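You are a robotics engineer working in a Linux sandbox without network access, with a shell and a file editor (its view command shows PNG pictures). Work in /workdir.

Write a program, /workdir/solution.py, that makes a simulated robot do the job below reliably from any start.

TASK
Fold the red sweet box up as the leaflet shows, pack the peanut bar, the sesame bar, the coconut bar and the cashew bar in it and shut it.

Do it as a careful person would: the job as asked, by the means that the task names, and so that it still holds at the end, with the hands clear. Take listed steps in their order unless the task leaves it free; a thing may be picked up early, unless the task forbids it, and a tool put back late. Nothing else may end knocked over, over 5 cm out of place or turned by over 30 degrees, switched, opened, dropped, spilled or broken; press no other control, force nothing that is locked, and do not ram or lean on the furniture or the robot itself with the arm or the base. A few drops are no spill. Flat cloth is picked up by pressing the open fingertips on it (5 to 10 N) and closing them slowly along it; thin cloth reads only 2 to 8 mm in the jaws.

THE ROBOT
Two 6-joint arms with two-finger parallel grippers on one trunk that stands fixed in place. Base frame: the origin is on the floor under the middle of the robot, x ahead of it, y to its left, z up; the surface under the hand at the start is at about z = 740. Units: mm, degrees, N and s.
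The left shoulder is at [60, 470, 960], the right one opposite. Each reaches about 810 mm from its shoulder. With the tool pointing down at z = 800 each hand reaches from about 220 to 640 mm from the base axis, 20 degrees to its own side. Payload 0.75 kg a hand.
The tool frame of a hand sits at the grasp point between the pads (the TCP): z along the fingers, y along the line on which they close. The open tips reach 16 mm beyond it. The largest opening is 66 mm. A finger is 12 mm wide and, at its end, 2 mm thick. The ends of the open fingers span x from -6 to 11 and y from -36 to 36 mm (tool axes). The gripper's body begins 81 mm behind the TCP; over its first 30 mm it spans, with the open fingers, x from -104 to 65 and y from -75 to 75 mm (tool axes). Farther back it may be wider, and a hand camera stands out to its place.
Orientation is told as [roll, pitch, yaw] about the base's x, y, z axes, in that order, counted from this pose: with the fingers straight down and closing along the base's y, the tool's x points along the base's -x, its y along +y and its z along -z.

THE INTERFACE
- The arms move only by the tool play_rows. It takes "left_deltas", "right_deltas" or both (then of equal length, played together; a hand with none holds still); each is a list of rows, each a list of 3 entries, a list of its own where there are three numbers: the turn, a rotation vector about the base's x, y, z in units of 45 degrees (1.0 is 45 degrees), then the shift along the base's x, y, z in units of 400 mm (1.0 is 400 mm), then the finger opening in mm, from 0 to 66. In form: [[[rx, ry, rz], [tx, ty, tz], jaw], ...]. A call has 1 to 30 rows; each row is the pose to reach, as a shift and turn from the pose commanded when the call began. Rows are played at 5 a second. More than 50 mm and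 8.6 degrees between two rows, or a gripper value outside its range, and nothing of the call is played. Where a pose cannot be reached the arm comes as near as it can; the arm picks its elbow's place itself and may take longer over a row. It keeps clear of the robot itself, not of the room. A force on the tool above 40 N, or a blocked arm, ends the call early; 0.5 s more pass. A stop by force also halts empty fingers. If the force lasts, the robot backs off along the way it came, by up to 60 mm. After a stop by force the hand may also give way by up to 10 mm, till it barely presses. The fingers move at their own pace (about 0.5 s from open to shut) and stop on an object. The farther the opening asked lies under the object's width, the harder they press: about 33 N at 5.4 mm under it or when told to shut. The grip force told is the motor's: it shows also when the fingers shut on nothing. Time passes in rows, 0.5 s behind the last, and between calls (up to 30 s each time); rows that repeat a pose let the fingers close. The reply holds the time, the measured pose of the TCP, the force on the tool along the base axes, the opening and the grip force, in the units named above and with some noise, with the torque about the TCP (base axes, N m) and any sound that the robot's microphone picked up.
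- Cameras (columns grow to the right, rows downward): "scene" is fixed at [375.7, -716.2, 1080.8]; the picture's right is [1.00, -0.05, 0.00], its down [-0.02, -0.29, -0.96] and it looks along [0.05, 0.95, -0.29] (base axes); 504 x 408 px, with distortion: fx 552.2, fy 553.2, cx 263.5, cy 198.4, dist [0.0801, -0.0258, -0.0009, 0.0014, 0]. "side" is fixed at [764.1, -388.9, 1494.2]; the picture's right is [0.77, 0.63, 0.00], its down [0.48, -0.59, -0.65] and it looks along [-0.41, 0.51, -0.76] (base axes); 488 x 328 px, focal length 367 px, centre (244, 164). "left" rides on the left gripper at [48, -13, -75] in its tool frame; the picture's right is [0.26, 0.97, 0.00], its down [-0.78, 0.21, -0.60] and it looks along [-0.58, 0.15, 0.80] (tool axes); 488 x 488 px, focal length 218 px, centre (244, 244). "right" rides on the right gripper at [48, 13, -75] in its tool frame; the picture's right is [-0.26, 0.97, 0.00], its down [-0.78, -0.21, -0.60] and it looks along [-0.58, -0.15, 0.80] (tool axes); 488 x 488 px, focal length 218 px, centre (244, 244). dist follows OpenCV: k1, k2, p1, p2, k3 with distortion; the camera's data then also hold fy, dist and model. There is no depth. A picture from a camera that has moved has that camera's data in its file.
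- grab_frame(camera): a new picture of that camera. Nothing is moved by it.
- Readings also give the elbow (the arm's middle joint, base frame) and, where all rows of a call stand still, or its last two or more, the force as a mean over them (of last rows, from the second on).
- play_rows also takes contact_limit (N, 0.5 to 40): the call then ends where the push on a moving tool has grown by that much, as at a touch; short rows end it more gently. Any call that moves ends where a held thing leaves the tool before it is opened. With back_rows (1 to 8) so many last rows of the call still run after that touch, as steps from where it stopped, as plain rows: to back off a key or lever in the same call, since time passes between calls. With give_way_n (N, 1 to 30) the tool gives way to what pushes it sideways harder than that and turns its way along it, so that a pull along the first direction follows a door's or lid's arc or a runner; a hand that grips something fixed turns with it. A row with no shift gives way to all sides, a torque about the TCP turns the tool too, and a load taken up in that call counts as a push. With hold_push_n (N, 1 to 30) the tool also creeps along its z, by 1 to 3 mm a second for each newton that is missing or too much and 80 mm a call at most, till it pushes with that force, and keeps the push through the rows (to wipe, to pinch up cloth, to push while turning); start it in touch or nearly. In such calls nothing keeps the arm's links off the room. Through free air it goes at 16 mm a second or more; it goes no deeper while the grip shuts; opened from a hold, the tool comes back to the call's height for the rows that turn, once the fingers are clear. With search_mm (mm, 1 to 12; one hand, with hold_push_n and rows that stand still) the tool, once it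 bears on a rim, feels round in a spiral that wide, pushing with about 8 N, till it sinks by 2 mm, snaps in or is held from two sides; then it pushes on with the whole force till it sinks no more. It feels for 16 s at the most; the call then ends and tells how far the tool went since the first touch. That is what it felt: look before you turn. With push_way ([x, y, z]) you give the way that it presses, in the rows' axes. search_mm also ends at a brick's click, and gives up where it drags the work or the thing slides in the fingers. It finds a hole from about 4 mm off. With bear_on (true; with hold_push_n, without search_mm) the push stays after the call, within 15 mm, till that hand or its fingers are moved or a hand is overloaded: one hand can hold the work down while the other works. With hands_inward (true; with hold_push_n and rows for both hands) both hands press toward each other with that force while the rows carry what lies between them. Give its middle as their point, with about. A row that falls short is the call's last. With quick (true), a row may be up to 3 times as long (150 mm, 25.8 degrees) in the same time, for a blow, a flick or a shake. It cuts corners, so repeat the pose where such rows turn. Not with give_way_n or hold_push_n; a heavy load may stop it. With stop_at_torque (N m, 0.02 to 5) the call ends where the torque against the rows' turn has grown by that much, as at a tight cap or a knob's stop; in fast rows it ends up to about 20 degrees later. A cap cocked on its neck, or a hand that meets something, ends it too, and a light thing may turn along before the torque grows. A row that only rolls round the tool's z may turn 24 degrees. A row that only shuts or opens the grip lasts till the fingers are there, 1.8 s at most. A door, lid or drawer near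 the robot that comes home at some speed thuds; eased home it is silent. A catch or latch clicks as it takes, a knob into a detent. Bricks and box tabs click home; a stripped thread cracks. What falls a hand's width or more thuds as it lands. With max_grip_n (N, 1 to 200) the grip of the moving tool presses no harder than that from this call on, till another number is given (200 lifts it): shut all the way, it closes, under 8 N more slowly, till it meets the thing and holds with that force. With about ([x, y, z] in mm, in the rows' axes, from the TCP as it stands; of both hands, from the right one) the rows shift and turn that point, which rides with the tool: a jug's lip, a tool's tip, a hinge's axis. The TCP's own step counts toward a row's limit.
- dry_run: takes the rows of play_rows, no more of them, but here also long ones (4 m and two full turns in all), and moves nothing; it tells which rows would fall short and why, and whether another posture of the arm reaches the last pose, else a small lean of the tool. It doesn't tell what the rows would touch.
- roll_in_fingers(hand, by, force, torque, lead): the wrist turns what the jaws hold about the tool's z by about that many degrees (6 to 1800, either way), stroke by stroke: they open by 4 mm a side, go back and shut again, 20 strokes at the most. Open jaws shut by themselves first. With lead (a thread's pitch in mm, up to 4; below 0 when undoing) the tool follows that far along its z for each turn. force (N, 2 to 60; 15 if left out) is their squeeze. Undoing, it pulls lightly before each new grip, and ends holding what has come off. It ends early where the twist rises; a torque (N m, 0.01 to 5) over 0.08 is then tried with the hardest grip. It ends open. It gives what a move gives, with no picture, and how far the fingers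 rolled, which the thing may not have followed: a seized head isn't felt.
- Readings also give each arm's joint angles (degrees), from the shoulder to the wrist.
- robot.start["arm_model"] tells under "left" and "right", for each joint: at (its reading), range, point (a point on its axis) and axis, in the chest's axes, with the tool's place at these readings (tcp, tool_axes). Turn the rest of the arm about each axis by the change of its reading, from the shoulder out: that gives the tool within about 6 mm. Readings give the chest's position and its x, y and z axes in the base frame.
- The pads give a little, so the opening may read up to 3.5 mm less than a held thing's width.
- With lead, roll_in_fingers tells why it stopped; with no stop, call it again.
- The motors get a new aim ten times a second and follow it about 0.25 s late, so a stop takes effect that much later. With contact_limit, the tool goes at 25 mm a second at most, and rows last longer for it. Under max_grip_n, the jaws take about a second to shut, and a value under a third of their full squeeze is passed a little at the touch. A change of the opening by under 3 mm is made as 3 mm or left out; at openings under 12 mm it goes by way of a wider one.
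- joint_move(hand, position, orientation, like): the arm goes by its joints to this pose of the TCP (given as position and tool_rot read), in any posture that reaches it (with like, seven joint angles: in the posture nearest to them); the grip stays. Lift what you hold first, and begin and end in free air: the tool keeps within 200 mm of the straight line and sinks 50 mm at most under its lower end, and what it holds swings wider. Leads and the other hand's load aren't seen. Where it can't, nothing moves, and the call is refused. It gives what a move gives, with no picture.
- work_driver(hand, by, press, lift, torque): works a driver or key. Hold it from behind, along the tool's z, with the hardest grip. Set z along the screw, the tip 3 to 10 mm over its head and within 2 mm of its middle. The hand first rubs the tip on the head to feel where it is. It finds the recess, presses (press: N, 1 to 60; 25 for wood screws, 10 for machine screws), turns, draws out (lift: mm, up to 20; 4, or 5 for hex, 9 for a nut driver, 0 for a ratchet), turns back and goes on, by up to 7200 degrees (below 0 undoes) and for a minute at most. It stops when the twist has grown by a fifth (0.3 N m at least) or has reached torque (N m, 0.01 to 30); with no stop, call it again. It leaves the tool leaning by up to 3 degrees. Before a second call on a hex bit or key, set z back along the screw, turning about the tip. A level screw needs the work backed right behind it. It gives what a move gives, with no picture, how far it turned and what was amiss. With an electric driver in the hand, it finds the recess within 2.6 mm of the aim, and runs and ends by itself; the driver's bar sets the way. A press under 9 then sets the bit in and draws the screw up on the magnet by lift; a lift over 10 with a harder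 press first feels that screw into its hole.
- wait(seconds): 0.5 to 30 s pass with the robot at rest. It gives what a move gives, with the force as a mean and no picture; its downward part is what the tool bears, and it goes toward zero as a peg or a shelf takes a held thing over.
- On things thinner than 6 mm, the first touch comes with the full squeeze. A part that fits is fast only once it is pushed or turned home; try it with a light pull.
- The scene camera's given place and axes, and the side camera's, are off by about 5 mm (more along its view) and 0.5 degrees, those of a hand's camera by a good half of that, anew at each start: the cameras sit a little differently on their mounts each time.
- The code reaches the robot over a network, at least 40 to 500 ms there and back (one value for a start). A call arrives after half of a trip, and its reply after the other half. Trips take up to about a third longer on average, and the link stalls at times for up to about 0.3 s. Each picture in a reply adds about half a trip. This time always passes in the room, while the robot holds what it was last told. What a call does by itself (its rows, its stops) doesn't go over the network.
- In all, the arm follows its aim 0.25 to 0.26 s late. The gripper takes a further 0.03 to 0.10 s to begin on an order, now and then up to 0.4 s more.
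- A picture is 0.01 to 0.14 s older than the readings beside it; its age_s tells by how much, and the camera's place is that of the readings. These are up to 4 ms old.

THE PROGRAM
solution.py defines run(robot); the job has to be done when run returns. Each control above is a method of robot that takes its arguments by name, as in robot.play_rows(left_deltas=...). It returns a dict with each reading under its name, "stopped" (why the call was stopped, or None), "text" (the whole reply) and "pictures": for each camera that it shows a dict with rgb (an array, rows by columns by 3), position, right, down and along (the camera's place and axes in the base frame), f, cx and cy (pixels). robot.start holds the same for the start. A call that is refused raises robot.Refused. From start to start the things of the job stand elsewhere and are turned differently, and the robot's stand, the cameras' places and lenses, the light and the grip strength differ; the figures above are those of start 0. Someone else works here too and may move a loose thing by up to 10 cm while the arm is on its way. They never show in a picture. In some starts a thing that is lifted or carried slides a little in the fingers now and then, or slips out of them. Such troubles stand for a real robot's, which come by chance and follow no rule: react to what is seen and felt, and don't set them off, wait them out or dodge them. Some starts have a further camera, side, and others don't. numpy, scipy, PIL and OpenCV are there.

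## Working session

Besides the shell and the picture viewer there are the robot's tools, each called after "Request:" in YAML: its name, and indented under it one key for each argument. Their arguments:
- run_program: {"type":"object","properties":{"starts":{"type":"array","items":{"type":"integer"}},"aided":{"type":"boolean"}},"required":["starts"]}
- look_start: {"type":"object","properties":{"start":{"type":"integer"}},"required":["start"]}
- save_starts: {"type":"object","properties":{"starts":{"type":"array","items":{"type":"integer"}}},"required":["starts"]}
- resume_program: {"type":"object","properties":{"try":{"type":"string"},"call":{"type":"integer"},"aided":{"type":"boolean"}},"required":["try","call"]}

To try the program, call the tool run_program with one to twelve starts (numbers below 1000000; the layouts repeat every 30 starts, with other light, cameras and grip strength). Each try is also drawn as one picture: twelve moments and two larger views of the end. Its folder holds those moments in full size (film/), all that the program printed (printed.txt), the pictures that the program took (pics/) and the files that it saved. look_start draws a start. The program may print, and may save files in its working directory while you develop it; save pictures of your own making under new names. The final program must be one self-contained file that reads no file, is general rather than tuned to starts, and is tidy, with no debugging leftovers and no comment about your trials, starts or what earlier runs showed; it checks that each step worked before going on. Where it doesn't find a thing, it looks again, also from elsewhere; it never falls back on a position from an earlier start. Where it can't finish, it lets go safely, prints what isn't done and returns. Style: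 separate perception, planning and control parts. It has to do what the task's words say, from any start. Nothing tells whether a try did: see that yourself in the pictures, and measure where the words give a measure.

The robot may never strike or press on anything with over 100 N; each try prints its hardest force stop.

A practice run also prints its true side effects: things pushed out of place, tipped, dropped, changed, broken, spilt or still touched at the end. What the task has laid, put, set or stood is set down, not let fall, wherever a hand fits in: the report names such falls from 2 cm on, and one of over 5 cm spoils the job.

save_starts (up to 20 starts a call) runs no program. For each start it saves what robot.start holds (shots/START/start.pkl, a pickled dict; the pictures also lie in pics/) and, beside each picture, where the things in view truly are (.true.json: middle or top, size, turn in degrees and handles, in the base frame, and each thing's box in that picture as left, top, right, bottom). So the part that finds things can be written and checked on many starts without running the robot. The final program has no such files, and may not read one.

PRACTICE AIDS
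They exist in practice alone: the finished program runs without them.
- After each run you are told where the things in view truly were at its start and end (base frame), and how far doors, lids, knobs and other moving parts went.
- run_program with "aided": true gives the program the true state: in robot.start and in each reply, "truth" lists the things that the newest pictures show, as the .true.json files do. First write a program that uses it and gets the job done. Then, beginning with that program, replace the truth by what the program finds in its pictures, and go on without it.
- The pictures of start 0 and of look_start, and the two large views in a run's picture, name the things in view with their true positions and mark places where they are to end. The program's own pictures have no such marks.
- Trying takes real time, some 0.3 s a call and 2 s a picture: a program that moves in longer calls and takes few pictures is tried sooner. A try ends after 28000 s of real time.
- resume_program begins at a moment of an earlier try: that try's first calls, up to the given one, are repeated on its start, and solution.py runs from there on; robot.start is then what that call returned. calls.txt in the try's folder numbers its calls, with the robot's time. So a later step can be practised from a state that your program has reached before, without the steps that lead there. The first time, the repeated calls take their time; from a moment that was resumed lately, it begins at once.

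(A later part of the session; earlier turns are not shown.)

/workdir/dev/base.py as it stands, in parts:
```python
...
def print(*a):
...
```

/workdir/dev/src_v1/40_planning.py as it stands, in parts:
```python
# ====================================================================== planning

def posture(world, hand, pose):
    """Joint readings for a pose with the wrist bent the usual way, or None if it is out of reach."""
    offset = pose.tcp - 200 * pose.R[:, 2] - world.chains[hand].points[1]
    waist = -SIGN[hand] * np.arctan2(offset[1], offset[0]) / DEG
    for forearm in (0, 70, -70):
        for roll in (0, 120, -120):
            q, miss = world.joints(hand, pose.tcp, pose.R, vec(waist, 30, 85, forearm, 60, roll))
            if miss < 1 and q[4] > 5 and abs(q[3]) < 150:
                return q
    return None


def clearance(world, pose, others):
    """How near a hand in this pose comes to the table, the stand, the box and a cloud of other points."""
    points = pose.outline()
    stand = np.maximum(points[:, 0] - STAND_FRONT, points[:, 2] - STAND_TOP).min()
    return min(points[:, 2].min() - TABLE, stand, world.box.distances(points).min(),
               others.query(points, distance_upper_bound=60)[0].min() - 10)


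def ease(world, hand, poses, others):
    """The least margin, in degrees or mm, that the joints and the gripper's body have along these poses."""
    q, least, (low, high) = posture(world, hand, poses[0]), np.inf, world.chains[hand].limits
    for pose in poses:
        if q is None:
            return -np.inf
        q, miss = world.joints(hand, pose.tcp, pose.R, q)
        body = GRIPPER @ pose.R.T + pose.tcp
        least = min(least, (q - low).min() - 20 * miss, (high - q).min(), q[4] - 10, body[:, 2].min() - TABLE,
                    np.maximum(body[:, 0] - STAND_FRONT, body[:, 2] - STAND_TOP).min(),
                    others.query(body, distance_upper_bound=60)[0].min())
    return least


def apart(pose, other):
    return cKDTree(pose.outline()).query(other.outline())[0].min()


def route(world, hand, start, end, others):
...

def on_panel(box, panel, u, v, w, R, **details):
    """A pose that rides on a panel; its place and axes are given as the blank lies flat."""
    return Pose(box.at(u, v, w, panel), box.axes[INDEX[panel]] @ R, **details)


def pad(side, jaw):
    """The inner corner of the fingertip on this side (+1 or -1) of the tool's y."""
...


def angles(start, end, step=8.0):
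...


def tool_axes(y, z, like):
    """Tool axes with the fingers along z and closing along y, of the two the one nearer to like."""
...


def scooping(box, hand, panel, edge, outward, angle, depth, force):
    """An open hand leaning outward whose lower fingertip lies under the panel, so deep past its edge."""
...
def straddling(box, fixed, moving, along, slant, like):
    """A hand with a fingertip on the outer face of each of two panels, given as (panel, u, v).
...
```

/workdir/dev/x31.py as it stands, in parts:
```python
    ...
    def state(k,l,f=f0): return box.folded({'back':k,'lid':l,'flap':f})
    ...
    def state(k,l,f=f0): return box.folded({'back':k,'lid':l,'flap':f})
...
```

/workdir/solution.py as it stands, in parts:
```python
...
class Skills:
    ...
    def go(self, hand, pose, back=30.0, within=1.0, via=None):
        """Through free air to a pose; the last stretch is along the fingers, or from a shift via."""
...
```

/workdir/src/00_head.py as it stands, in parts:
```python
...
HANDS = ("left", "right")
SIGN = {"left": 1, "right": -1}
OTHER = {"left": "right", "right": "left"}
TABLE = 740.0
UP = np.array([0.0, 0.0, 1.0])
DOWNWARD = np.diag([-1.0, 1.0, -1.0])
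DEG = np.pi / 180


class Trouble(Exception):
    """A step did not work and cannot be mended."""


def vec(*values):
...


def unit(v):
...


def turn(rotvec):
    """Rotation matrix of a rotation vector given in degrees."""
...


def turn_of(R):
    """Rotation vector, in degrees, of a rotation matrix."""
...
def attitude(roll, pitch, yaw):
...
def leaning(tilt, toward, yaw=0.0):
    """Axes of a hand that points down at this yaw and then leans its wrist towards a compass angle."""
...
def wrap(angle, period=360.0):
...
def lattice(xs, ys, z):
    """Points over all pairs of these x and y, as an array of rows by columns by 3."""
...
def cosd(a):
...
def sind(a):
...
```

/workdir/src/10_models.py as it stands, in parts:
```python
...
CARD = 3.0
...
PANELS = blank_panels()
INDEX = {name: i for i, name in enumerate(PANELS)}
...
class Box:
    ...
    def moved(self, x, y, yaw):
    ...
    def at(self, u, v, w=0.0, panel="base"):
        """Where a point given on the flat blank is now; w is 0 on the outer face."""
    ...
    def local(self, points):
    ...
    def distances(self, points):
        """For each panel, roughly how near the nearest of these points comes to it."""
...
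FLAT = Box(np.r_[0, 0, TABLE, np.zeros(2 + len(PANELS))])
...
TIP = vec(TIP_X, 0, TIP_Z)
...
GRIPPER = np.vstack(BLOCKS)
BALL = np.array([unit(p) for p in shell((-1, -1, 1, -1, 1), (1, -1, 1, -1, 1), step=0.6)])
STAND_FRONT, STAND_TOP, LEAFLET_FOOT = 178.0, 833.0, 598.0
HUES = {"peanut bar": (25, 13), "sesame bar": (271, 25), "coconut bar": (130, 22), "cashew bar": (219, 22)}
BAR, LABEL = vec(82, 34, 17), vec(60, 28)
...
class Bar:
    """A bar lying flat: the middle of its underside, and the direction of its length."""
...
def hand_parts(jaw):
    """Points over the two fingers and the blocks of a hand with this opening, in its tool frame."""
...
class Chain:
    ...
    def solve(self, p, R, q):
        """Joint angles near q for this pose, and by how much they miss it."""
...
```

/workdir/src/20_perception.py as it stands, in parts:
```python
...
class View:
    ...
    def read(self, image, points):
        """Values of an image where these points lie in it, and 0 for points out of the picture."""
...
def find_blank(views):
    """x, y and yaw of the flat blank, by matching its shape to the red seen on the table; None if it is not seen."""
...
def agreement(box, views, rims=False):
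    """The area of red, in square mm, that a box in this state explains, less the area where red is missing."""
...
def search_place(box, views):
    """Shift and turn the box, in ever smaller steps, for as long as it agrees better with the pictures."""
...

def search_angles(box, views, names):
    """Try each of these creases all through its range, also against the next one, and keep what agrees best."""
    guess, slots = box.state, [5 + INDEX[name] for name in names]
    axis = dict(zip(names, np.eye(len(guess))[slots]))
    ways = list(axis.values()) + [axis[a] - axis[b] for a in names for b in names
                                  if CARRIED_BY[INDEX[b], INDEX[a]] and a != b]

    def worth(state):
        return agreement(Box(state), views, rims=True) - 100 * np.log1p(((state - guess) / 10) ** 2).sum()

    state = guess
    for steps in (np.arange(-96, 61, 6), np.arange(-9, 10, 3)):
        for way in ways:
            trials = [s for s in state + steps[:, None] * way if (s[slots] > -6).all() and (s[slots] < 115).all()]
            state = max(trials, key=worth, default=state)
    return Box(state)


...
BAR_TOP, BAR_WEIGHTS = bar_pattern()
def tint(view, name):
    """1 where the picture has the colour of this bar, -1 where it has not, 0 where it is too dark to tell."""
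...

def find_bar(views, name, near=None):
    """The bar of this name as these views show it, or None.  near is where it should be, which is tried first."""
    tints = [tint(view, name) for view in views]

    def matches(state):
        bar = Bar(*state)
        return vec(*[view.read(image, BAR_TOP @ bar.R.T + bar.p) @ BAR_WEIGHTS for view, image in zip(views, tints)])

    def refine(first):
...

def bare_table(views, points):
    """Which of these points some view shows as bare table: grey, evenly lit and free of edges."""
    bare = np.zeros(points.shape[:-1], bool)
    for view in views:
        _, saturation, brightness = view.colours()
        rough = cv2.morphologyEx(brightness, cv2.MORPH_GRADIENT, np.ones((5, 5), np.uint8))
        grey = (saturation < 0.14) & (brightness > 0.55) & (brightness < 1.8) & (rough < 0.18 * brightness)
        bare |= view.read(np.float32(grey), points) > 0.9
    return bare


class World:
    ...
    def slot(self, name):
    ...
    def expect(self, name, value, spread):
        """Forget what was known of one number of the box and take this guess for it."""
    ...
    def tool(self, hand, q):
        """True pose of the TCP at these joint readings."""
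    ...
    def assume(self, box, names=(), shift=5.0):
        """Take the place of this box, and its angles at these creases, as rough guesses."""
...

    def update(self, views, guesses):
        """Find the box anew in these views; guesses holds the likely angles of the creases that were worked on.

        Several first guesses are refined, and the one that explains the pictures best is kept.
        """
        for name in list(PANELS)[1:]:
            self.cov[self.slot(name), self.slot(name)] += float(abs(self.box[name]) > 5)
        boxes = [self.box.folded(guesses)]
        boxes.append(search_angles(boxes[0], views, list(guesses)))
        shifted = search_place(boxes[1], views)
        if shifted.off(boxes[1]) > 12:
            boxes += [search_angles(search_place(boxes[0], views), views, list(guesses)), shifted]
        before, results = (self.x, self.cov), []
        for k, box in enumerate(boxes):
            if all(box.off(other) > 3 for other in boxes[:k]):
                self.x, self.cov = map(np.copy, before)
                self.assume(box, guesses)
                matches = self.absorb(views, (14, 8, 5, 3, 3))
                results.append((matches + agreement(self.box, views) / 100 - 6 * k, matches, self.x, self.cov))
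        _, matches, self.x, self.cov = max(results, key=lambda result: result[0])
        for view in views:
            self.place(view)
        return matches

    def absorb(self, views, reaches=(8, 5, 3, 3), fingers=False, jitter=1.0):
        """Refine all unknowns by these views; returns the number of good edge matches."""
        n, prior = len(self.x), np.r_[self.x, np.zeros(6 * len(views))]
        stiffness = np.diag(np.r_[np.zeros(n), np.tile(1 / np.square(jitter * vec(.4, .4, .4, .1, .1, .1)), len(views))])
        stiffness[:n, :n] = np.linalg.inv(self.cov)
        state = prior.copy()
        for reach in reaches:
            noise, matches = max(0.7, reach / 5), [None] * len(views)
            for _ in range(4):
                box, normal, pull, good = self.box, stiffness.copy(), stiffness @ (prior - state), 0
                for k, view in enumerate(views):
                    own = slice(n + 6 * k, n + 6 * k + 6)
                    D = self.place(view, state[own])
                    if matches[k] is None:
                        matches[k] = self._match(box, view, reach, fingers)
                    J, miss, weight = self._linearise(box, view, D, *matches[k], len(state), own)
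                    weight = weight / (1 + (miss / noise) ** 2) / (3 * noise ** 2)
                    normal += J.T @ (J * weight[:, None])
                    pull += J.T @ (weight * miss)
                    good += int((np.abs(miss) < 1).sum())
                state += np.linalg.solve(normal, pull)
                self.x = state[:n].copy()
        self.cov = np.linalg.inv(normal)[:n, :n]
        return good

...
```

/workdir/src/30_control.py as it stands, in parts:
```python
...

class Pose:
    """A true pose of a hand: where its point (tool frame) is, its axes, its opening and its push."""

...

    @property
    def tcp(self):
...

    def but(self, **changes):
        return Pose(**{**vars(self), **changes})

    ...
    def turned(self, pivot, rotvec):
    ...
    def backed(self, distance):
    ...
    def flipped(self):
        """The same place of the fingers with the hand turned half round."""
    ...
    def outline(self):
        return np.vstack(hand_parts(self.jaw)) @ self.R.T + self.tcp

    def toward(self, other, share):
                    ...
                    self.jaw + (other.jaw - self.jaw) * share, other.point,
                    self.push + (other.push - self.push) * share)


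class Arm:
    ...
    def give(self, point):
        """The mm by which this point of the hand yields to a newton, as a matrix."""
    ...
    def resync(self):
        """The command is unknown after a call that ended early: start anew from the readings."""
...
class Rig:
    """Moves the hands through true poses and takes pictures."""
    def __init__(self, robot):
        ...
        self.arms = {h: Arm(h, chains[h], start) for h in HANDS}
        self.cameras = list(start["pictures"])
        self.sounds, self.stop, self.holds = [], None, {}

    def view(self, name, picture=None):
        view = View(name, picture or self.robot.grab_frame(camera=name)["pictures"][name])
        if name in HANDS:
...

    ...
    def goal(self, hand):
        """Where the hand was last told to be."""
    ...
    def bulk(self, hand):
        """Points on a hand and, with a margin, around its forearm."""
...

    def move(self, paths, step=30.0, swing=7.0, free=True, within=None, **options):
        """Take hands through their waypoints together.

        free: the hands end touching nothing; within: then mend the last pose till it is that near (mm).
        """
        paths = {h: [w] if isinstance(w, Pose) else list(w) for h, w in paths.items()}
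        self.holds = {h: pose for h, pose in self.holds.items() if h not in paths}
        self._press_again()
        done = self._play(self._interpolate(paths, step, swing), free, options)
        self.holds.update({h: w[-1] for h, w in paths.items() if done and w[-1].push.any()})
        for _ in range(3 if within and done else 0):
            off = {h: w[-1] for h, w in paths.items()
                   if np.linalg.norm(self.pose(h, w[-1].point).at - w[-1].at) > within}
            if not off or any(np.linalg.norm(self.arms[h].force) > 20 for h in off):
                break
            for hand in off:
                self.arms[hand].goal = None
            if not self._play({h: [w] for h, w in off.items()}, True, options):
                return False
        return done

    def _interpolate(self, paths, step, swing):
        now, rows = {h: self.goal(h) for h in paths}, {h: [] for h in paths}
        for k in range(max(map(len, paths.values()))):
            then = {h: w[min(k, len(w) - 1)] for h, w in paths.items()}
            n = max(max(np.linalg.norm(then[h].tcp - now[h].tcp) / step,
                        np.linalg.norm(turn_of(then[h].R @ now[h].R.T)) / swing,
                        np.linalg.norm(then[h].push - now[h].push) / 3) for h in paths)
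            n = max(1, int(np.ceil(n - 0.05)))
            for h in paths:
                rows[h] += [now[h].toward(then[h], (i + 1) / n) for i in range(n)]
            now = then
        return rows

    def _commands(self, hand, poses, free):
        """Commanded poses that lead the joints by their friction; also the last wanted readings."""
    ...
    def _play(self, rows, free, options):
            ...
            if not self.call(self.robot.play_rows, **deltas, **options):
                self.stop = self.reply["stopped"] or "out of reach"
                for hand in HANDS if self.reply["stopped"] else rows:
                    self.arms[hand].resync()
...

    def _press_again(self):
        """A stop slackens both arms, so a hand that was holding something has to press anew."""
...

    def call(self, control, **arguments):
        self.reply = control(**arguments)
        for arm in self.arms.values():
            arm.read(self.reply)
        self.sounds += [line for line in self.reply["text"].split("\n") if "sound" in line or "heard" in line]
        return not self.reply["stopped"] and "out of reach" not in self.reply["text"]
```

```bash
cd /workdir; mkdir -p dev/src_v2; cp src/*.py dev/dbg.py dev/fake.py dev/src_v2/; python3 - <<'E'
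p='src/20_perception.py'; s=open(p).read()
a=s.index("    def update(self, views, guesses):"); b=s.index("    def absorb(")
s=s[:a]+'''    def update(self, views, names):
        """Find the box anew in these views, with any angles at these creases; returns the number of good matches.

        Several first guesses are refined, and the one that explains the pictures best is kept.
        """
        for name in list(PANELS)[1:]:
            self.cov[self.slot(name), self.slot(name)] += float(abs(self.box[name]) > 5)
        boxes = [self.box, search_angles(self.box, views, names)]
        shifted = search_place(boxes[1], views)
        if shifted.off(boxes[1]) > 12:
            boxes += [search_angles(search_place(boxes[0], views), views, names), shifted]
        before, results = (self.x, self.cov), []
        for k, box in enumerate(boxes):
            if all(box.off(other) > 3 for other in boxes[:k]):
                self.x, self.cov = map(np.copy, before)
                self.assume(box, names)
                matches = self.absorb(views, (14, 8, 5, 3, 3))
                results.append((matches + agreement(self.box, views) / 100 - 6 * k, matches, self.x, self.cov))
        _, matches, self.x, self.cov = max(results, key=lambda result: result[0])
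        for view in views:
            self.place(view)
        return matches

'''+s[b:]
s=s.replace('''def search_angles(box, views, names):''','''def displaced(box, views):
    """The box at another place, if the views clearly show it there; else None."""
    found = search_place(box, views)
    return found if found.off(box) > 12 and agreement(found, views) > agreement(box, views) + 2000 else None


def search_angles(box, views, names):''')
s=s.replace("(s[slots] > -6).all()","(s[slots] > np.minimum(guess[slots], 0) - 13).all()")
open(p,'w').write(s)

p='src/00_head.py'; s=open(p).read()
s=s.replace('''DEG = np.pi / 180
''','''FLIP = np.array([1.0, -1.0, 1.0])
DEG = np.pi / 180
''').replace('"""A step did not work and cannot be mended."""','"""An action did not go as planned."""')
open(p,'w').write(s)

p='src/30_control.py'; s=open(p).read()
a=s.index("class Pose:"); b=s.index("    def but(")
s=s[:a]+'''class Mirror:
    """The robot with left and right exchanged, so that one plan serves a box on either half of the table."""

    def __init__(self, robot):
        start = robot.start
        self.robot, self.Refused, self.start = robot, robot.Refused, self._reflect(start)
        self.start["chest position"] = FLIP * start["chest position"]
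        self.start["chest axes"] = np.outer(FLIP, FLIP) * start["chest axes"]
        self.start["arm_model"] = {}
        for hand in HANDS:
            model = start["arm_model"][OTHER[hand]]
            self.start["arm_model"][hand] = {
                **model, "point": FLIP * model["point"], "axis": -FLIP * model["axis"], "tcp": FLIP * model["tcp"],
                "tool_axes": np.outer(FLIP, FLIP) * model["tool_axes"]}

    @staticmethod
    def _reflect(reply):
        seen = {"stopped": reply.get("stopped"), "text": reply.get("text"), "pictures": {}}
        for hand in HANDS:
            for key, factor in (("_position", FLIP), ("_tool_rot", -FLIP), ("_force", FLIP), ("_joint angles", 1),
                                ("_finger_gap", 1), ("_gripper_force", 1)):
                if OTHER[hand] + key in reply:
                    seen[hand + key] = np.multiply(factor, reply[OTHER[hand] + key])
        for name, picture in (reply.get("pictures") or {}).items():
            rgb, dist = picture["rgb"], picture.get("dist")
            seen["pictures"][OTHER.get(name, name)] = {
                **picture, **{key: FLIP * picture[key] for key in ("position", "down", "along")},
                "right": -FLIP * picture["right"], "rgb": rgb[:, ::-1], "cx": rgb.shape[1] - picture["cx"],
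                "dist": None if dist is None else vec(1, 1, 1, -1, 1) * dist}
        return seen

    def play_rows(self, left_deltas=None, right_deltas=None, **options):
        for key, rows in (("right_deltas", left_deltas), ("left_deltas", right_deltas)):
            if rows:
                options[key] = [[(-FLIP * spin).tolist(), (FLIP * shift).tolist(), jaw] for spin, shift, jaw in rows]
        return self._reflect(self.robot.play_rows(**options))

    def grab_frame(self, camera):
        return self._reflect(self.robot.grab_frame(camera=OTHER.get(camera, camera)))

    def wait(self, seconds):
        return self._reflect(self.robot.wait(seconds=seconds))


class Pose:
    """A true pose of a hand: where its point (tool frame) is, its axes, its opening and its push.

    load holds points, in the tool frame, on a bar between the fingers.
    """

    def __init__(self, at, R, jaw=0.0, point=TIP, push=(0, 0, 0), load=None):
        self.at, self.R, self.jaw, self.point, self.push = vec(*at), R, float(jaw), point, vec(*push)
        self.load = load

    @property
    def tcp(self):
        return self.at - self.R @ self.point

'''+s[b:]
s=s.replace('''        return np.vstack(hand_parts(self.jaw)) @ self.R.T + self.tcp
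''','''        parts = hand_parts(self.jaw) if self.load is None else [self.load, *hand_parts(BAR[1])]
        return np.vstack(parts) @ self.R.T + self.tcp
''')
s=s.replace('''                    self.push + (other.push - self.push) * share)
''','''                    self.push + (other.push - self.push) * share, other.load)

    def off(self, other):
        """A distance that takes in place, turn and opening."""
        return (np.linalg.norm(self.tcp - other.tcp) + 2 * np.linalg.norm(turn_of(self.R @ other.R.T))
                + 0.3 * abs(self.jaw - other.jaw))
''')
s=s.replace('''        self.cameras = list(start["pictures"])
        self.sounds, self.stop, self.holds = [], None, {}
''','''        self.holds, self.clicked = {}, False
''')
s=s.replace('''self.robot.grab_frame(camera=name)["pictures"][name])''','''self.robot.grab_frame(camera=name)["pictures"][name])''')
a=s.index("    def move(self, paths"); b=s.index("    def _interpolate(")
s=s[:a]+'''    def move(self, paths, step=30.0, swing=7.0, free=True, within=None, **options):
        """Take hands through their waypoints together, in rows of so many mm and degrees.

        free: the hands end touching nothing; within: then mend the last pose till it is that near (mm).
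        Hands that do not end free are kept in holds.
        """
        paths = {h: [w] if isinstance(w, Pose) else list(w) for h, w in paths.items()}
        self.holds = {h: pose for h, pose in self.holds.items() if h not in paths}
        self._run(paths, step, swing, free, options)
        if not free:
            self.holds.update({h: w[-1] for h, w in paths.items()})
        for _ in range(3 if within else 0):
            off = {h: w[-1:] for h, w in paths.items()
                   if np.linalg.norm(self.pose(h, w[-1].point).at - w[-1].at) > within}
            if not off or any(np.linalg.norm(self.arms[h].force) > 20 for h in off):
                break
            for hand in off:
                self.arms[hand].goal = None
            self._run(off, step, swing, True, options)

    def _run(self, paths, step, swing, free, options):
        """Play paths to their end; card that slips off a finger stops a call, and then the rest is played anew."""
        for _ in range(10):
            self._press_again()
            rows = self._interpolate(paths, step, swing)
            if self._play(rows, free, options):
                return
            if "left the tool" not in (self.reply["stopped"] or ""):
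                break
            here = {h: self.pose(h).but(jaw=self.arms[h].gap) for h in rows}
            reached = np.argmin(sum(vec(*map(here[h].off, rows[h])) for h in rows))
            paths = {h: w[min(reached + 1, len(w) - 1):] for h, w in rows.items()}
        raise Trouble(self.reply["stopped"] or "a pose was out of reach")

'''+s[b:]
s=s.replace('''                self.stop = self.reply["stopped"] or "out of reach"
''','')
a=s.index("    def call(self, control")
s=s[:a]+'''    def call(self, control, **arguments):
        """Use a control of the robot and take in its readings; tells whether it ran to its end."""
        try:
            self.reply = control(**arguments)
        except self.robot.Refused as refusal:
            for arm in self.arms.values():
                arm.resync()
            raise Trouble(f"the robot refused a call: {refusal}") from refusal
        for arm in self.arms.values():
            arm.read(self.reply)
        self.clicked |= "click" in self.reply["text"]
        return not self.reply["stopped"] and "out of reach" not in self.reply["text"]


'''
open(p,'w').write(s)

p='src/40_planning.py'; s=open(p).read()
tail=s[s.index("def on_panel("):]
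s='''# ====================================================================== planning

class Room:
    """What a hand has to keep clear of: the table, the robot's stand, the box and a cloud of further points."""

    def __init__(self, box, points):
        self.box, self.cloud = box, cKDTree(points)

    def clearance(self, points):
        stand = np.maximum(points[:, 0] - STAND_FRONT, points[:, 2] - STAND_TOP).min()
        return min(points[:, 2].min() - TABLE, stand, self.box.distances(points).min(),
                   self.cloud.query(points, distance_upper_bound=40)[0].min() - 3)


def posture(world, hand, pose):
    """Joint readings for a pose with the wrist bent the usual way, or None if it is out of reach."""
    offset = pose.tcp - 200 * pose.R[:, 2] - world.chains[hand].points[1]
    waist = -SIGN[hand] * np.arctan2(offset[1], offset[0]) / DEG
    if np.linalg.norm(offset) < 640:
        for forearm in (0, 70, -70):
            for roll in (0, 120, -120):
                q, miss = world.joints(hand, pose.tcp, pose.R, vec(waist, 30, 85, forearm, 60, roll))
                if miss < 1 and q[4] > 5 and abs(q[3]) < 150:
                    return q
    return None


def ease(world, hand, poses, room):
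    """The least margin, in degrees or mm, that the joints and the gripper's body have along these poses."""
    q, least, (low, high) = posture(world, hand, poses[0]), np.inf, world.chains[hand].limits
    if q is None:
        return -np.inf
    for pose in poses:
        q, miss = world.joints(hand, pose.tcp, pose.R, q)
        least = min(least, (q - low).min() - 20 * miss, (high - q).min(), q[4] - 10,
                    room.clearance(GRIPPER @ pose.R.T + pose.tcp))
    return least


def apart(pose, other):
    return cKDTree(pose.outline()).query(other.outline(), distance_upper_bound=100)[0].min()


def by_joints(world, hand, stops):
    """Waypoints through these stops with the joints turning evenly, or None; the roll counts at the ends only."""
    joints, end = [posture(world, hand, stop) for stop in stops], stops[-1]
    if any(q is None for q in joints):
        return None
    joints, way = np.array(joints), [stops[0]]
    joints[:, 5] = np.linspace(joints[0, 5], joints[-1, 5], len(joints))
    for a, b in zip(joints, joints[1:]):
        for q in np.linspace(a, b, 2 + int(np.max(np.abs(b - a) * vec(3, 3, 3, 1, 1, 1)) / 15))[1:]:
            p, R = world.tool(hand, q)
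            way.append(end.but(at=p + R @ end.point, R=R))
    return way


def route(world, hand, start, end, room):
    """Waypoints that keep clear of everything: up as far as needed, across or round, and down."""
    spare = [room.clearance(pose.outline()) for pose in (start, end)]

    def shortfall(pose):
        wanted = min(15, *(gap - 3 + 0.1 * pose.off(other) for gap, other in zip(spare, (start, end))))
        return max(0, wanted - room.clearance(pose.outline()))

    def stops(height, detour):
        a, b = (pose.shifted(max(0, TABLE + height - pose.at[2]) * UP) for pose in (start, end))
        if detour == "aside":
            return [a, a.toward(b, 0.5).shifted(vec(0, SIGN[hand] * 110, 0)), b]
        if detour == "near":
            return [a, *(a.toward(b, share).but(at=vec(STAND_FRONT + 58, *pose.at[1:]))
                         for share, pose in ((0.33, a), (0.67, b))), b]
        return [a, b]

    best = (np.inf, np.inf, None)
    for height, detour in ((0, ""), (45, ""), (70, ""), (70, "near"), (110, ""), (110, "aside"), (160, ""),
                           (160, "aside"), (230, ""), (230, "aside")):
        way = by_joints(world, hand, stops(height, detour))
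        if way:
            checked = way + [p.toward(top, share) for p, top in ((start, way[0]), (end, way[-1])) for share in (0.3, 0.65)]
            lacks = vec(*map(shortfall, checked))
            if not lacks.any():
                return way + [end]
            best = min(best, (lacks @ lacks, lacks.max(), way + [end]), key=lambda option: option[0])
    if best[1] > 13:
        raise Trouble(f"the {hand} hand finds no free way to {np.round(end.at)}")
    return best[2]


def vantage(box, hand, second=False):
    """A pose, clear of the work, from which the hand's camera sees the box; the second is from the robot's side."""
    s, rim = SIGN[hand], box.rim() - box.p
    high = rim[rim[:, 2] > 60]
    y, z = np.max(s * high[:, 1] + 90, initial=205), np.max(high[:, 2] + 40, initial=150)
    if second:
        return Pose((285, box.p[1] + s * (y - 85), TABLE + z), leaning(35, s * 175), 66)
    return Pose((np.clip(box.p[0] - 20, 330, 400), box.p[1] + s * y, TABLE + z), leaning(30, s * 90), 66)


def slide_path(box, place):
    """The box on its way to a place (x, y, yaw), keeping off the leaflet as it turns."""
    start, limit, path = box.state[[0, 1, 5]], max(LEAFLET_FOOT, box.rim()[:, 0].max()), []
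    change = np.r_[place[:2] - start[:2], wrap(place[2] - start[2])]
    for share in np.linspace(0, 1, 2 + int(max(np.linalg.norm(change[:2]) / 15, abs(change[2]) / 6)))[1:]:
        x, y, yaw = start + share * change
        path.append(box.moved(x - max(0, box.moved(x, y, yaw).rim()[:, 0].max() - limit), y, yaw))
    return path


def patch(u0, u1, v0, v1):
    return lattice(np.linspace(u0, u1, 2 + int((u1 - u0) / 15)), np.linspace(v0, v1, 2 + int((v1 - v0) / 15)), 0).reshape(-1, 3)


def work_area(box, places):
    """Points (x, y) on the table that the box and the hands need, on the way to these places and at them."""
    footprint, points = np.vstack([FLAT.rim()[::2] - FLAT.p, patch(-140, 240, -85, 85)]), []
    at_sides = [patch(-30, 30, -235, 235)]
    at_ends = [patch(-235, -148, -35, 70), patch(90, 260, -175, 175), patch(251, 335, -70, 0)]
    for place, strips in zip(places[::-1][::-1], [at_sides, at_ends][-len(places):]):
        path = [box, *slide_path(box, place)]
        box = path[-1]
        points += [footprint @ step.R.T + step.p for step in path] + [strip @ box.R.T + box.p for strip in strips]
    return np.vstack(points)[:, :2]


def parking_spots(bar, taken, margins):
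    """Places for a bar that keep these margins from the clouds (x, y) that are taken, the nearest first."""
    spots = np.array([(x, y, yaw) for x in range(235, 560, 12) for y in range(-480, 480, 12) for yaw in range(0, 180, 30)], float)
    own = lattice(np.linspace(-41, 41, 7), (-17, 0, 17), 0).reshape(-1, 3)
    c, s = cosd(spots[:, 2:]), sind(spots[:, 2:])
    points = np.stack([spots[:, :1] + c * own[:, 0] - s * own[:, 1], spots[:, 1:2] + s * own[:, 0] + c * own[:, 1]], -1)
    cost = np.linalg.norm(spots[:, :2] - bar.p[:2], axis=1)
    for cloud, margin in zip(taken, margins):
        gap = cKDTree(cloud).query(points, distance_upper_bound=margin)[0].min(1)
        cost += np.where(gap < 0.55 * margin, np.inf, 12 * np.maximum(0, margin - gap))
    return [Bar(*spots[i, :2], TABLE, spots[i, 2]) for i in np.argsort(cost)[:60] if np.isfinite(cost[i])]


class Grasp:
    """A way for one hand to take a bar across its width and to lay it down again."""

    OPENING, HEIGHT = 52.0, 7.0

    def __init__(self, hand, yaw, lean, cant, end_for_end):
        self.hand, self.axes, self.cant = hand, leaning(lean, 0, yaw), cant
        self.end_for_end = turn((0, 0, end_for_end))

    def taking(self, bar):
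        lift = self.HEIGHT + self.OPENING / 4 * abs(sind(self.cant))
        return Pose(bar.p + lift * UP, bar.R @ turn((self.cant, 0, 0)) @ self.axes, self.OPENING)

    def holding(self, bar):
        return self._laden(bar, self.taking(bar).R)

    def laying(self, bar):
        return self._laden(bar, bar.R @ self.end_for_end @ self.axes)

    def _laden(self, bar, R):
        pose = Pose(bar.p + self.HEIGHT * UP, R)
        return pose.but(load=(bar.outline() - pose.tcp) @ R)


def best_grasp(world, hand, bar, goal, room):
    """The grasp with most room to spare at both ends, or None."""
    def margin(pose):
        body = GRIPPER @ pose.R.T + pose.tcp
        leaflet = (LEAFLET_FOOT + 0.55 * (body[:, 2] - TABLE) - body[:, 0]).min()
        spare = min(20, ease(world, hand, [pose, pose.shifted(60 * UP)], room))
        return -np.inf if spare < 3 else spare + 0.1 * min(0, leaflet - 15)

    options = []
    for cants, leans in (((0,), (0, 12, -12)), ((0, 10, -10), (0, 12, -12, 24, -24))):
        for yaw in (0, 180):
            for lean in leans:
                takes = {cant: margin(Grasp(hand, yaw, lean, cant, 0).taking(bar)) for cant in cants}
                cant = max(cants, key=lambda c: takes[c] - 0.5 * abs(c))
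                for grasp in (Grasp(hand, yaw, lean, cant, way) for way in (0, 180) if takes[cant] > -np.inf):
                    poses = grasp.taking(bar), grasp.laying(goal)
                    worth = takes[cant] + margin(poses[1]) - 0.2 * abs(lean) - 0.5 * abs(cant)
                    if worth > -np.inf:
                        roll = np.subtract(*(posture(world, hand, pose)[5] for pose in poses))
                        options.append((worth - 0.03 * abs(roll), grasp))
        if any(worth > 28 for worth, _ in options):
            break
    return max(options, key=lambda option: option[0], default=(0, None))[1]


'''.replace("places[::-1][::-1]","places")+tail+'''

def hooking(box, at, toward, tilt, jaw, upper=False, push=(0, 0, 0)):
    """A hand leaning to the box's front (toward 180) or back (0), with its lower or upper fingertip at a point."""
    R = box.R @ leaning(tilt, toward, 90)
    lower = np.sign(R[:, 1] @ box.R[:, 0]) * cosd(toward)
    return Pose(at, R, jaw, pad(-lower if upper else lower, jaw), push)


'''
s=s.replace("into)), 0, 0)\n    return Pose(b","into)), 0, 0)\n    return Pose(b")
open(p,'w').write(s)
E
tail -32 src/40_planning.py
```

```text
def scooping(box, hand, panel, edge, outward, angle, depth, force):
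    """An open hand leaning outward whose lower fingertip lies under the panel, so deep past its edge."""
    box = box.folded({panel: angle})
    slope = max(angle, 45)
    R = tool_axes(unit(outward - UP), unit(-outward - UP), vec(0, 1, 0))
    at = box.at(*edge, 0, panel) - depth * (outward * cosd(slope) + UP * sind(slope))
    return Pose(at, R, 66, pad(np.sign(R[:, 1] @ outward), 66), force * box.axes[INDEX[panel]][:, 2])


def straddling(box, fixed, moving, along, slant, like):
    """A hand with a fingertip on the outer face of each of two panels, given as (panel, u, v).

    The fingers point along the crease, turned by slant towards the open side of the fold.
    """
    a, b = box.at(*fixed[1:], 0, fixed[0]), box.at(*moving[1:], 0, moving[0])
    y = unit(b - a)
    into = np.cross(along, y)
    into *= np.sign(into @ (box.axes[INDEX[fixed[0]]][:, 2] + box.axes[INDEX[moving[0]]][:, 2]
                            + 0.05 * ((a + b) / 2 - box.pivots[INDEX[moving[0]]])))
    R = tool_axes(y, along * cosd(slant) + into * sind(slant), like)
    gap = np.linalg.norm(b - a)
    corner = vec(np.interp(slant, (0, 20, 70, 90), (10, 5, 5, 0)) * np.sign(R[:, 0] @ into), 0, 0)
    return Pose(b, R, gap, pad(np.sign(R[:, 1] @ y), gap) + corner)


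def hooking(box, at, toward, tilt, jaw, upper=False, push=(0, 0, 0)):
    """A hand leaning to the box's front (toward 180) or back (0), with its lower or upper fingertip at a point."""
    R = box.R @ leaning(tilt, toward, 90)
    lower = np.sign(R[:, 1] @ box.R[:, 0]) * cosd(toward)
    return Pose(at, R, jaw, pad(-lower if upper else lower, jaw), push)
```

```bash
cd /workdir; python3 - <<'E'
p='src/40_planning.py'; s=open(p).read()
a=s.index("def straddling("); b=s.index("def hooking(")
s=s[:a]+'''def straddling(box, side, angle):
    """A hand that points down along a wing's crease, with a fingertip on the outer faces of the lid and the wing."""
    s, wing, lid = SIGN[side], side + " wing", box.axes[INDEX["lid"]]
    box = box.folded({wing: angle})
    a, crease, b = box.at(183, s * 72, 0, "lid"), box.at(183, s * 97.1, 0, "lid"), box.at(183, s * 122, 0, wing)
    R, gap = tool_axes(unit(b - a), -lid[:, 0], lid[:, 2]), np.linalg.norm(b - a)
    corner = vec(10 * np.sign(R[:, 0] @ (a + b - 2 * crease)), 0, 0)
    return Pose(b, R, gap, pad(np.sign(R[:, 1] @ (b - a)), gap) + corner)


'''+s[b:]
open(p,'w').write(s)

p='src/20_perception.py'; s=open(p).read()
a=s.index("def find_bar("); b=s.index("def bare_table(")
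s=s[:a]+'''def find_bar(views, name, near=None, least=0.4):
    """The bar of this name as these views show it, or None.  near is where it should be, which is tried first."""
    tints = [tint(view, name) for view in views]

    def matches(bar):
        return vec(*[view.read(image, BAR_TOP @ bar.R.T + bar.p) @ BAR_WEIGHTS for view, image in zip(views, tints)])

    def refine(first):
        sharp = vec(*[min(2, view.focal[0] / np.linalg.norm(view.eye - first.p)) ** 2 for view in views])

        def moved(by):
            return Bar(*first.p + vec(*by[:2], 0), first.yaw + by[2])

        bar = moved(minimize(lambda by: -matches(moved(by)) @ sharp / sharp.max(), np.zeros(3), method="Nelder-Mead",
                             options={"initial_simplex": np.eye(4, 3) * vec(4, 4, 6), "xatol": 0.2, "fatol": 0.002}).x)
        return matches(bar).max(), bar

    def candidate(floor, cell=3.0):
        table = lattice(np.arange(150, 720, cell), np.arange(-650, 650, cell), floor + BAR[2])
        votes = np.float32(sum(np.maximum(view.read(image, table), 0) for view, image in zip(views, tints)))
        best = (-np.inf,)
        for yaw in range(0, 180, 12):
            pattern = np.zeros((33, 33), np.float32)
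            column, row = np.int32(np.round((BAR_TOP @ turn((0, 0, yaw)).T)[:, :2] / cell) + 16).T
            np.add.at(pattern, (row, column), BAR_WEIGHTS)
            score = cv2.filter2D(votes, -1, pattern, borderType=cv2.BORDER_CONSTANT)
            k = np.unravel_index(score.argmax(), score.shape)
            best = max(best, (score[k], *table[k][:2], floor, yaw))
        return Bar(*best[1:])

    found = [refine(near)] if near else []
    for floor in (TABLE, TABLE + CARD + BAR[2]):
        if not found or max(match for match, _ in found) < 0.65:
            found.append(refine(candidate(floor)))
    match, bar = max(found, key=lambda pair: pair[0] + 0.1 * (pair is found[0]))
    return bar if match > least else None


'''+s[b:]
open(p,'w').write(s)
E
cat > src/50_skills.py <<'E'
# ======================================================================== skills

class Moves:
    """What the hands do at every step: travel, look, hold down, pinch, let go."""

    def __init__(self, rig):
        self.rig, self.world = rig, rig.world
        self.bars, self.seen, self.cluttered = {}, set(), None

    @property
    def box(self):
        return self.world.box

    def room(self, hand=None):
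        """What is in the way; for a given hand that includes the other arm."""
        clouds = [bar.outline() for bar in self.bars.values()] + [self.rig.bulk(OTHER[hand]) if hand else BALL]
        return Room(self.box, np.vstack(clouds))

    def suppose(self, angles):
        """Note what an action should have made of these creases, until they are seen."""
        for name, angle in angles.items():
            self.world.expect(name, angle, 7)

    def dwell(self, seconds=7.0):
        """Give a crease the time to take its set."""
        self.rig.call(self.rig.robot.wait, seconds=seconds)

    def way(self, hand, pose, near):
        """A free way to near, from where a hand can go on to pose."""
        rig, other = self.rig, OTHER[hand]
        if hand in rig.holds:
            self.leave(hand)
        if other not in rig.holds and apart(rig.goal(other), pose) < 30:
            rig.move({other: route(self.world, other, rig.goal(other), vantage(self.box, other), self.room(other))}, 45, 8)
        return route(self.world, hand, rig.goal(hand), near, self.room(hand))

    def travel(self, hand, pose, within=None):
        if hand in self.rig.holds or self.rig.goal(hand).off(pose) > 12 or within:
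            self.rig.move({hand: self.way(hand, pose, pose)}, 45, 8, within=within)

    def approach(self, hand, pose, back=30.0, via=None, within=1.0):
        """Go to a pose at the box, the last stretch along the fingers or from a shift via.

        Unless the other hand holds the box, first make sure from there that it has not been moved.
        """
        near = pose.backed(back) if via is None else pose.shifted(via)
        way = self.way(hand, pose, near)
        if not self.rig.holds:
            self.rig.move({hand: way}, 45, 8)
            if displaced(self.box, [self.rig.view(hand), self.rig.view("scene")]):
                raise Trouble("the box has been moved")
            way = []
        last = pose.toward(near, 8 / np.linalg.norm(near.at - pose.at))
        self.rig.move({hand: way + [last, pose]}, 40, 8, within=within)

    def handy(self, hand, grip, *span):
        """grip(value) gives poses over a span of values; returns it with the hand the easier way round."""
        room = self.room(hand if OTHER[hand] in self.rig.holds else None)
        return max(grip, lambda value: grip(value).flipped(),
                   key=lambda g: ease(self.world, hand, [g(value) for value in np.linspace(*span, 7)], room))

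    def follow(self, hand, poses, step=6.0):
        self.rig.move({hand: poses}, step, 5, free=False)

    def drive(self, hand, pose, ways, force, most=15.0):
        """Go to a pose against creases, adding to the force where the hand lags along these ways; returns the force."""
        ways = np.atleast_2d(ways)
        for _ in range(4):
            self.follow(hand, [pose.but(push=pose.push + force)] * 2, step=4)
            lag = ways @ (pose.at - self.rig.pose(hand, pose.point).at)
            force = force + 0.9 * np.linalg.solve(ways @ self.rig.arms[hand].give(pose.at) @ ways.T, lag) @ ways
            force = force * min(1, most / (np.linalg.norm(force) + 1e-6))
            if np.linalg.norm(lag) < 2:
                break
        return force

    def press(self, hand, u, v, w=CARD + 1, tilt=35.0, force=18.0, toward=None, yaw=0.0):
        """Hold the card down with the shut fingertips, the wrist leaning to the hand's own side."""
        touch = Pose(self.box.at(u, v, w), leaning(tilt, SIGN[hand] * 90 if toward is None else toward, yaw))
        if hand not in self.rig.holds or self.rig.holds[hand].off(touch) > 10:
            self.approach(hand, touch.shifted(6 * UP), within=2)
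            self.rig.move({hand: [touch, touch.but(push=-force * UP)]}, 4, free=False)

    def pinch(self, hand, grip, opening=26.0):
        self.approach(hand, grip.but(jaw=opening, push=(0, 0, 0)), back=35)
        self.rig.move({hand: [grip] * 3}, free=False)

    def leave(self, hand, jaw=None, back=45.0):
        """Stop pushing, open if asked, and draw back along the fingers."""
        here = self.rig.goal(hand)
        poses = [here.shifted(-0.2 * here.push).but(push=(0, 0, 0), load=None)]
        if jaw is not None:
            poses += [poses[0].but(jaw=jaw)] * 3
        self.rig.move({hand: poses + [poses[-1].backed(back)]}, 15, max_grip_n=200)

    def let_go(self):
        """Free both hands from wherever they are at the work."""
        for hand in sorted(HANDS, key=lambda h: self.rig.goal(h).push[2], reverse=True):
            arm = self.rig.arms[hand]
            if hand in self.rig.holds or self.room().clearance(self.rig.pose(hand).outline()) < 12:
                self.leave(hand, jaw=min(66, arm.gap + 18) if arm.gap > 1 else None)

    def look(self, creases=(), thorough=False):
        """Find the box, its angles at these creases, and the bars, by the fixed camera and the free hands' cameras."""
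        rig = self.rig
        hands = [hand for hand in HANDS if hand not in rig.holds]
        views = [rig.view(hand) for hand in hands if rig.goal(hand).off(vantage(self.box, hand)) > 60]
        for second in (True, False)[not thorough:]:
            for hand in hands:
                self.travel(hand, vantage(self.box, hand, second))
            views += [rig.view(hand) for hand in hands]
        views.append(rig.view("scene"))
        if self.world.update(views, list(creases)) >= 60:
            self.track_bars(views)
        elif thorough:
            raise Trouble("the box cannot be seen")
        else:
            self.look(creases, thorough=True)

    def track_bars(self, views):
        found = {name: find_bar(views, name, bar, 0.5) for name, bar in self.bars.items()}
        self.seen = {name for name, bar in found.items() if bar and bar.off(self.bars[name]) < 170}
        self.bars.update({name: found[name] for name in self.seen})

    def overhead(self, x, y):
        """Pictures of both hands from high above the two halves of the table."""
        for hand, s in SIGN.items():
            self.travel(hand, Pose((x, self.box.p[1] + s * y, TABLE + 210), DOWNWARD, 66))
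        return [self.rig.view(hand) for hand in HANDS]

    def survey(self, views=None):
        """Find the bars and the bare table from above, looking from further places while a bar is missing."""
        views = views or self.overhead(300, 230) + self.overhead(430, 230) + [self.rig.view("scene")]
        for further in ((), (480, 300), (330, 120)):
            views += self.overhead(*further) if further else []
            for view in views:
                self.world.place(view)
            found = {name: find_bar(views, name) for name in HUES}
            if all(found.values()):
                break
        self.bars = {name: bar for name, bar in found.items() if bar}
        self.seen = set(self.bars)
        table = lattice(np.arange(170, 640, 6), np.arange(-560, 560, 6), TABLE)
        self.cluttered = table[~bare_table(views, table)][:, :2]

    def get_bearings(self):
        """Find the blank, learn from it where the hands and the cameras truly are, and find the bars."""
        rig, world = self.rig, self.world
        scene, *views = [rig.view(name, rig.robot.start["pictures"][name]) for name in ("scene", *HANDS)]
        place = find_blank([scene, *views])
        if not place:
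            world.assume(FLAT.moved(370, 0, 0))
            views, scene = self.overhead(350, 200), rig.view("scene")
            place = find_blank([scene, *views])
        if not place:
            raise Trouble("the flat red box is not to be seen")
        world.assume(FLAT.moved(*place), shift=15)
        world.absorb([scene], (10, 6, 3))
        world.absorb(views, (24, 16, 10, 6, 3, 3), fingers=True)

        def learn(views):
            scene = rig.view("scene")
            moved = displaced(self.box, [scene])
            if moved:
                world.assume(moved, shift=10)
                world.absorb([scene], (12, 8, 5, 3))
            world.absorb(views, (16, 10, 6, 3, 3), fingers=True)
            return views + [scene]

        from_above = learn(self.overhead(300, 230)) + learn(self.overhead(430, 230))
        for (x, y, z), (roll, pitch, yaw) in (((-20, 150, 130), (40, 0, 0)), ((-30, 130, 90), (20, -15, -35)),
                                              ((-20, 150, 60), (45, 10, 25))):
            for hand, s in SIGN.items():
                at = vec(np.clip(self.box.p[0], 360, 400) + x, self.box.p[1] + s * y, TABLE + z)
                self.travel(hand, Pose(at, attitude(-s * roll, pitch, s * yaw), 66))
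            learn([rig.view(hand) for hand in HANDS])
        self.survey(from_above)


E
cat > src/60_folds.py <<'E'
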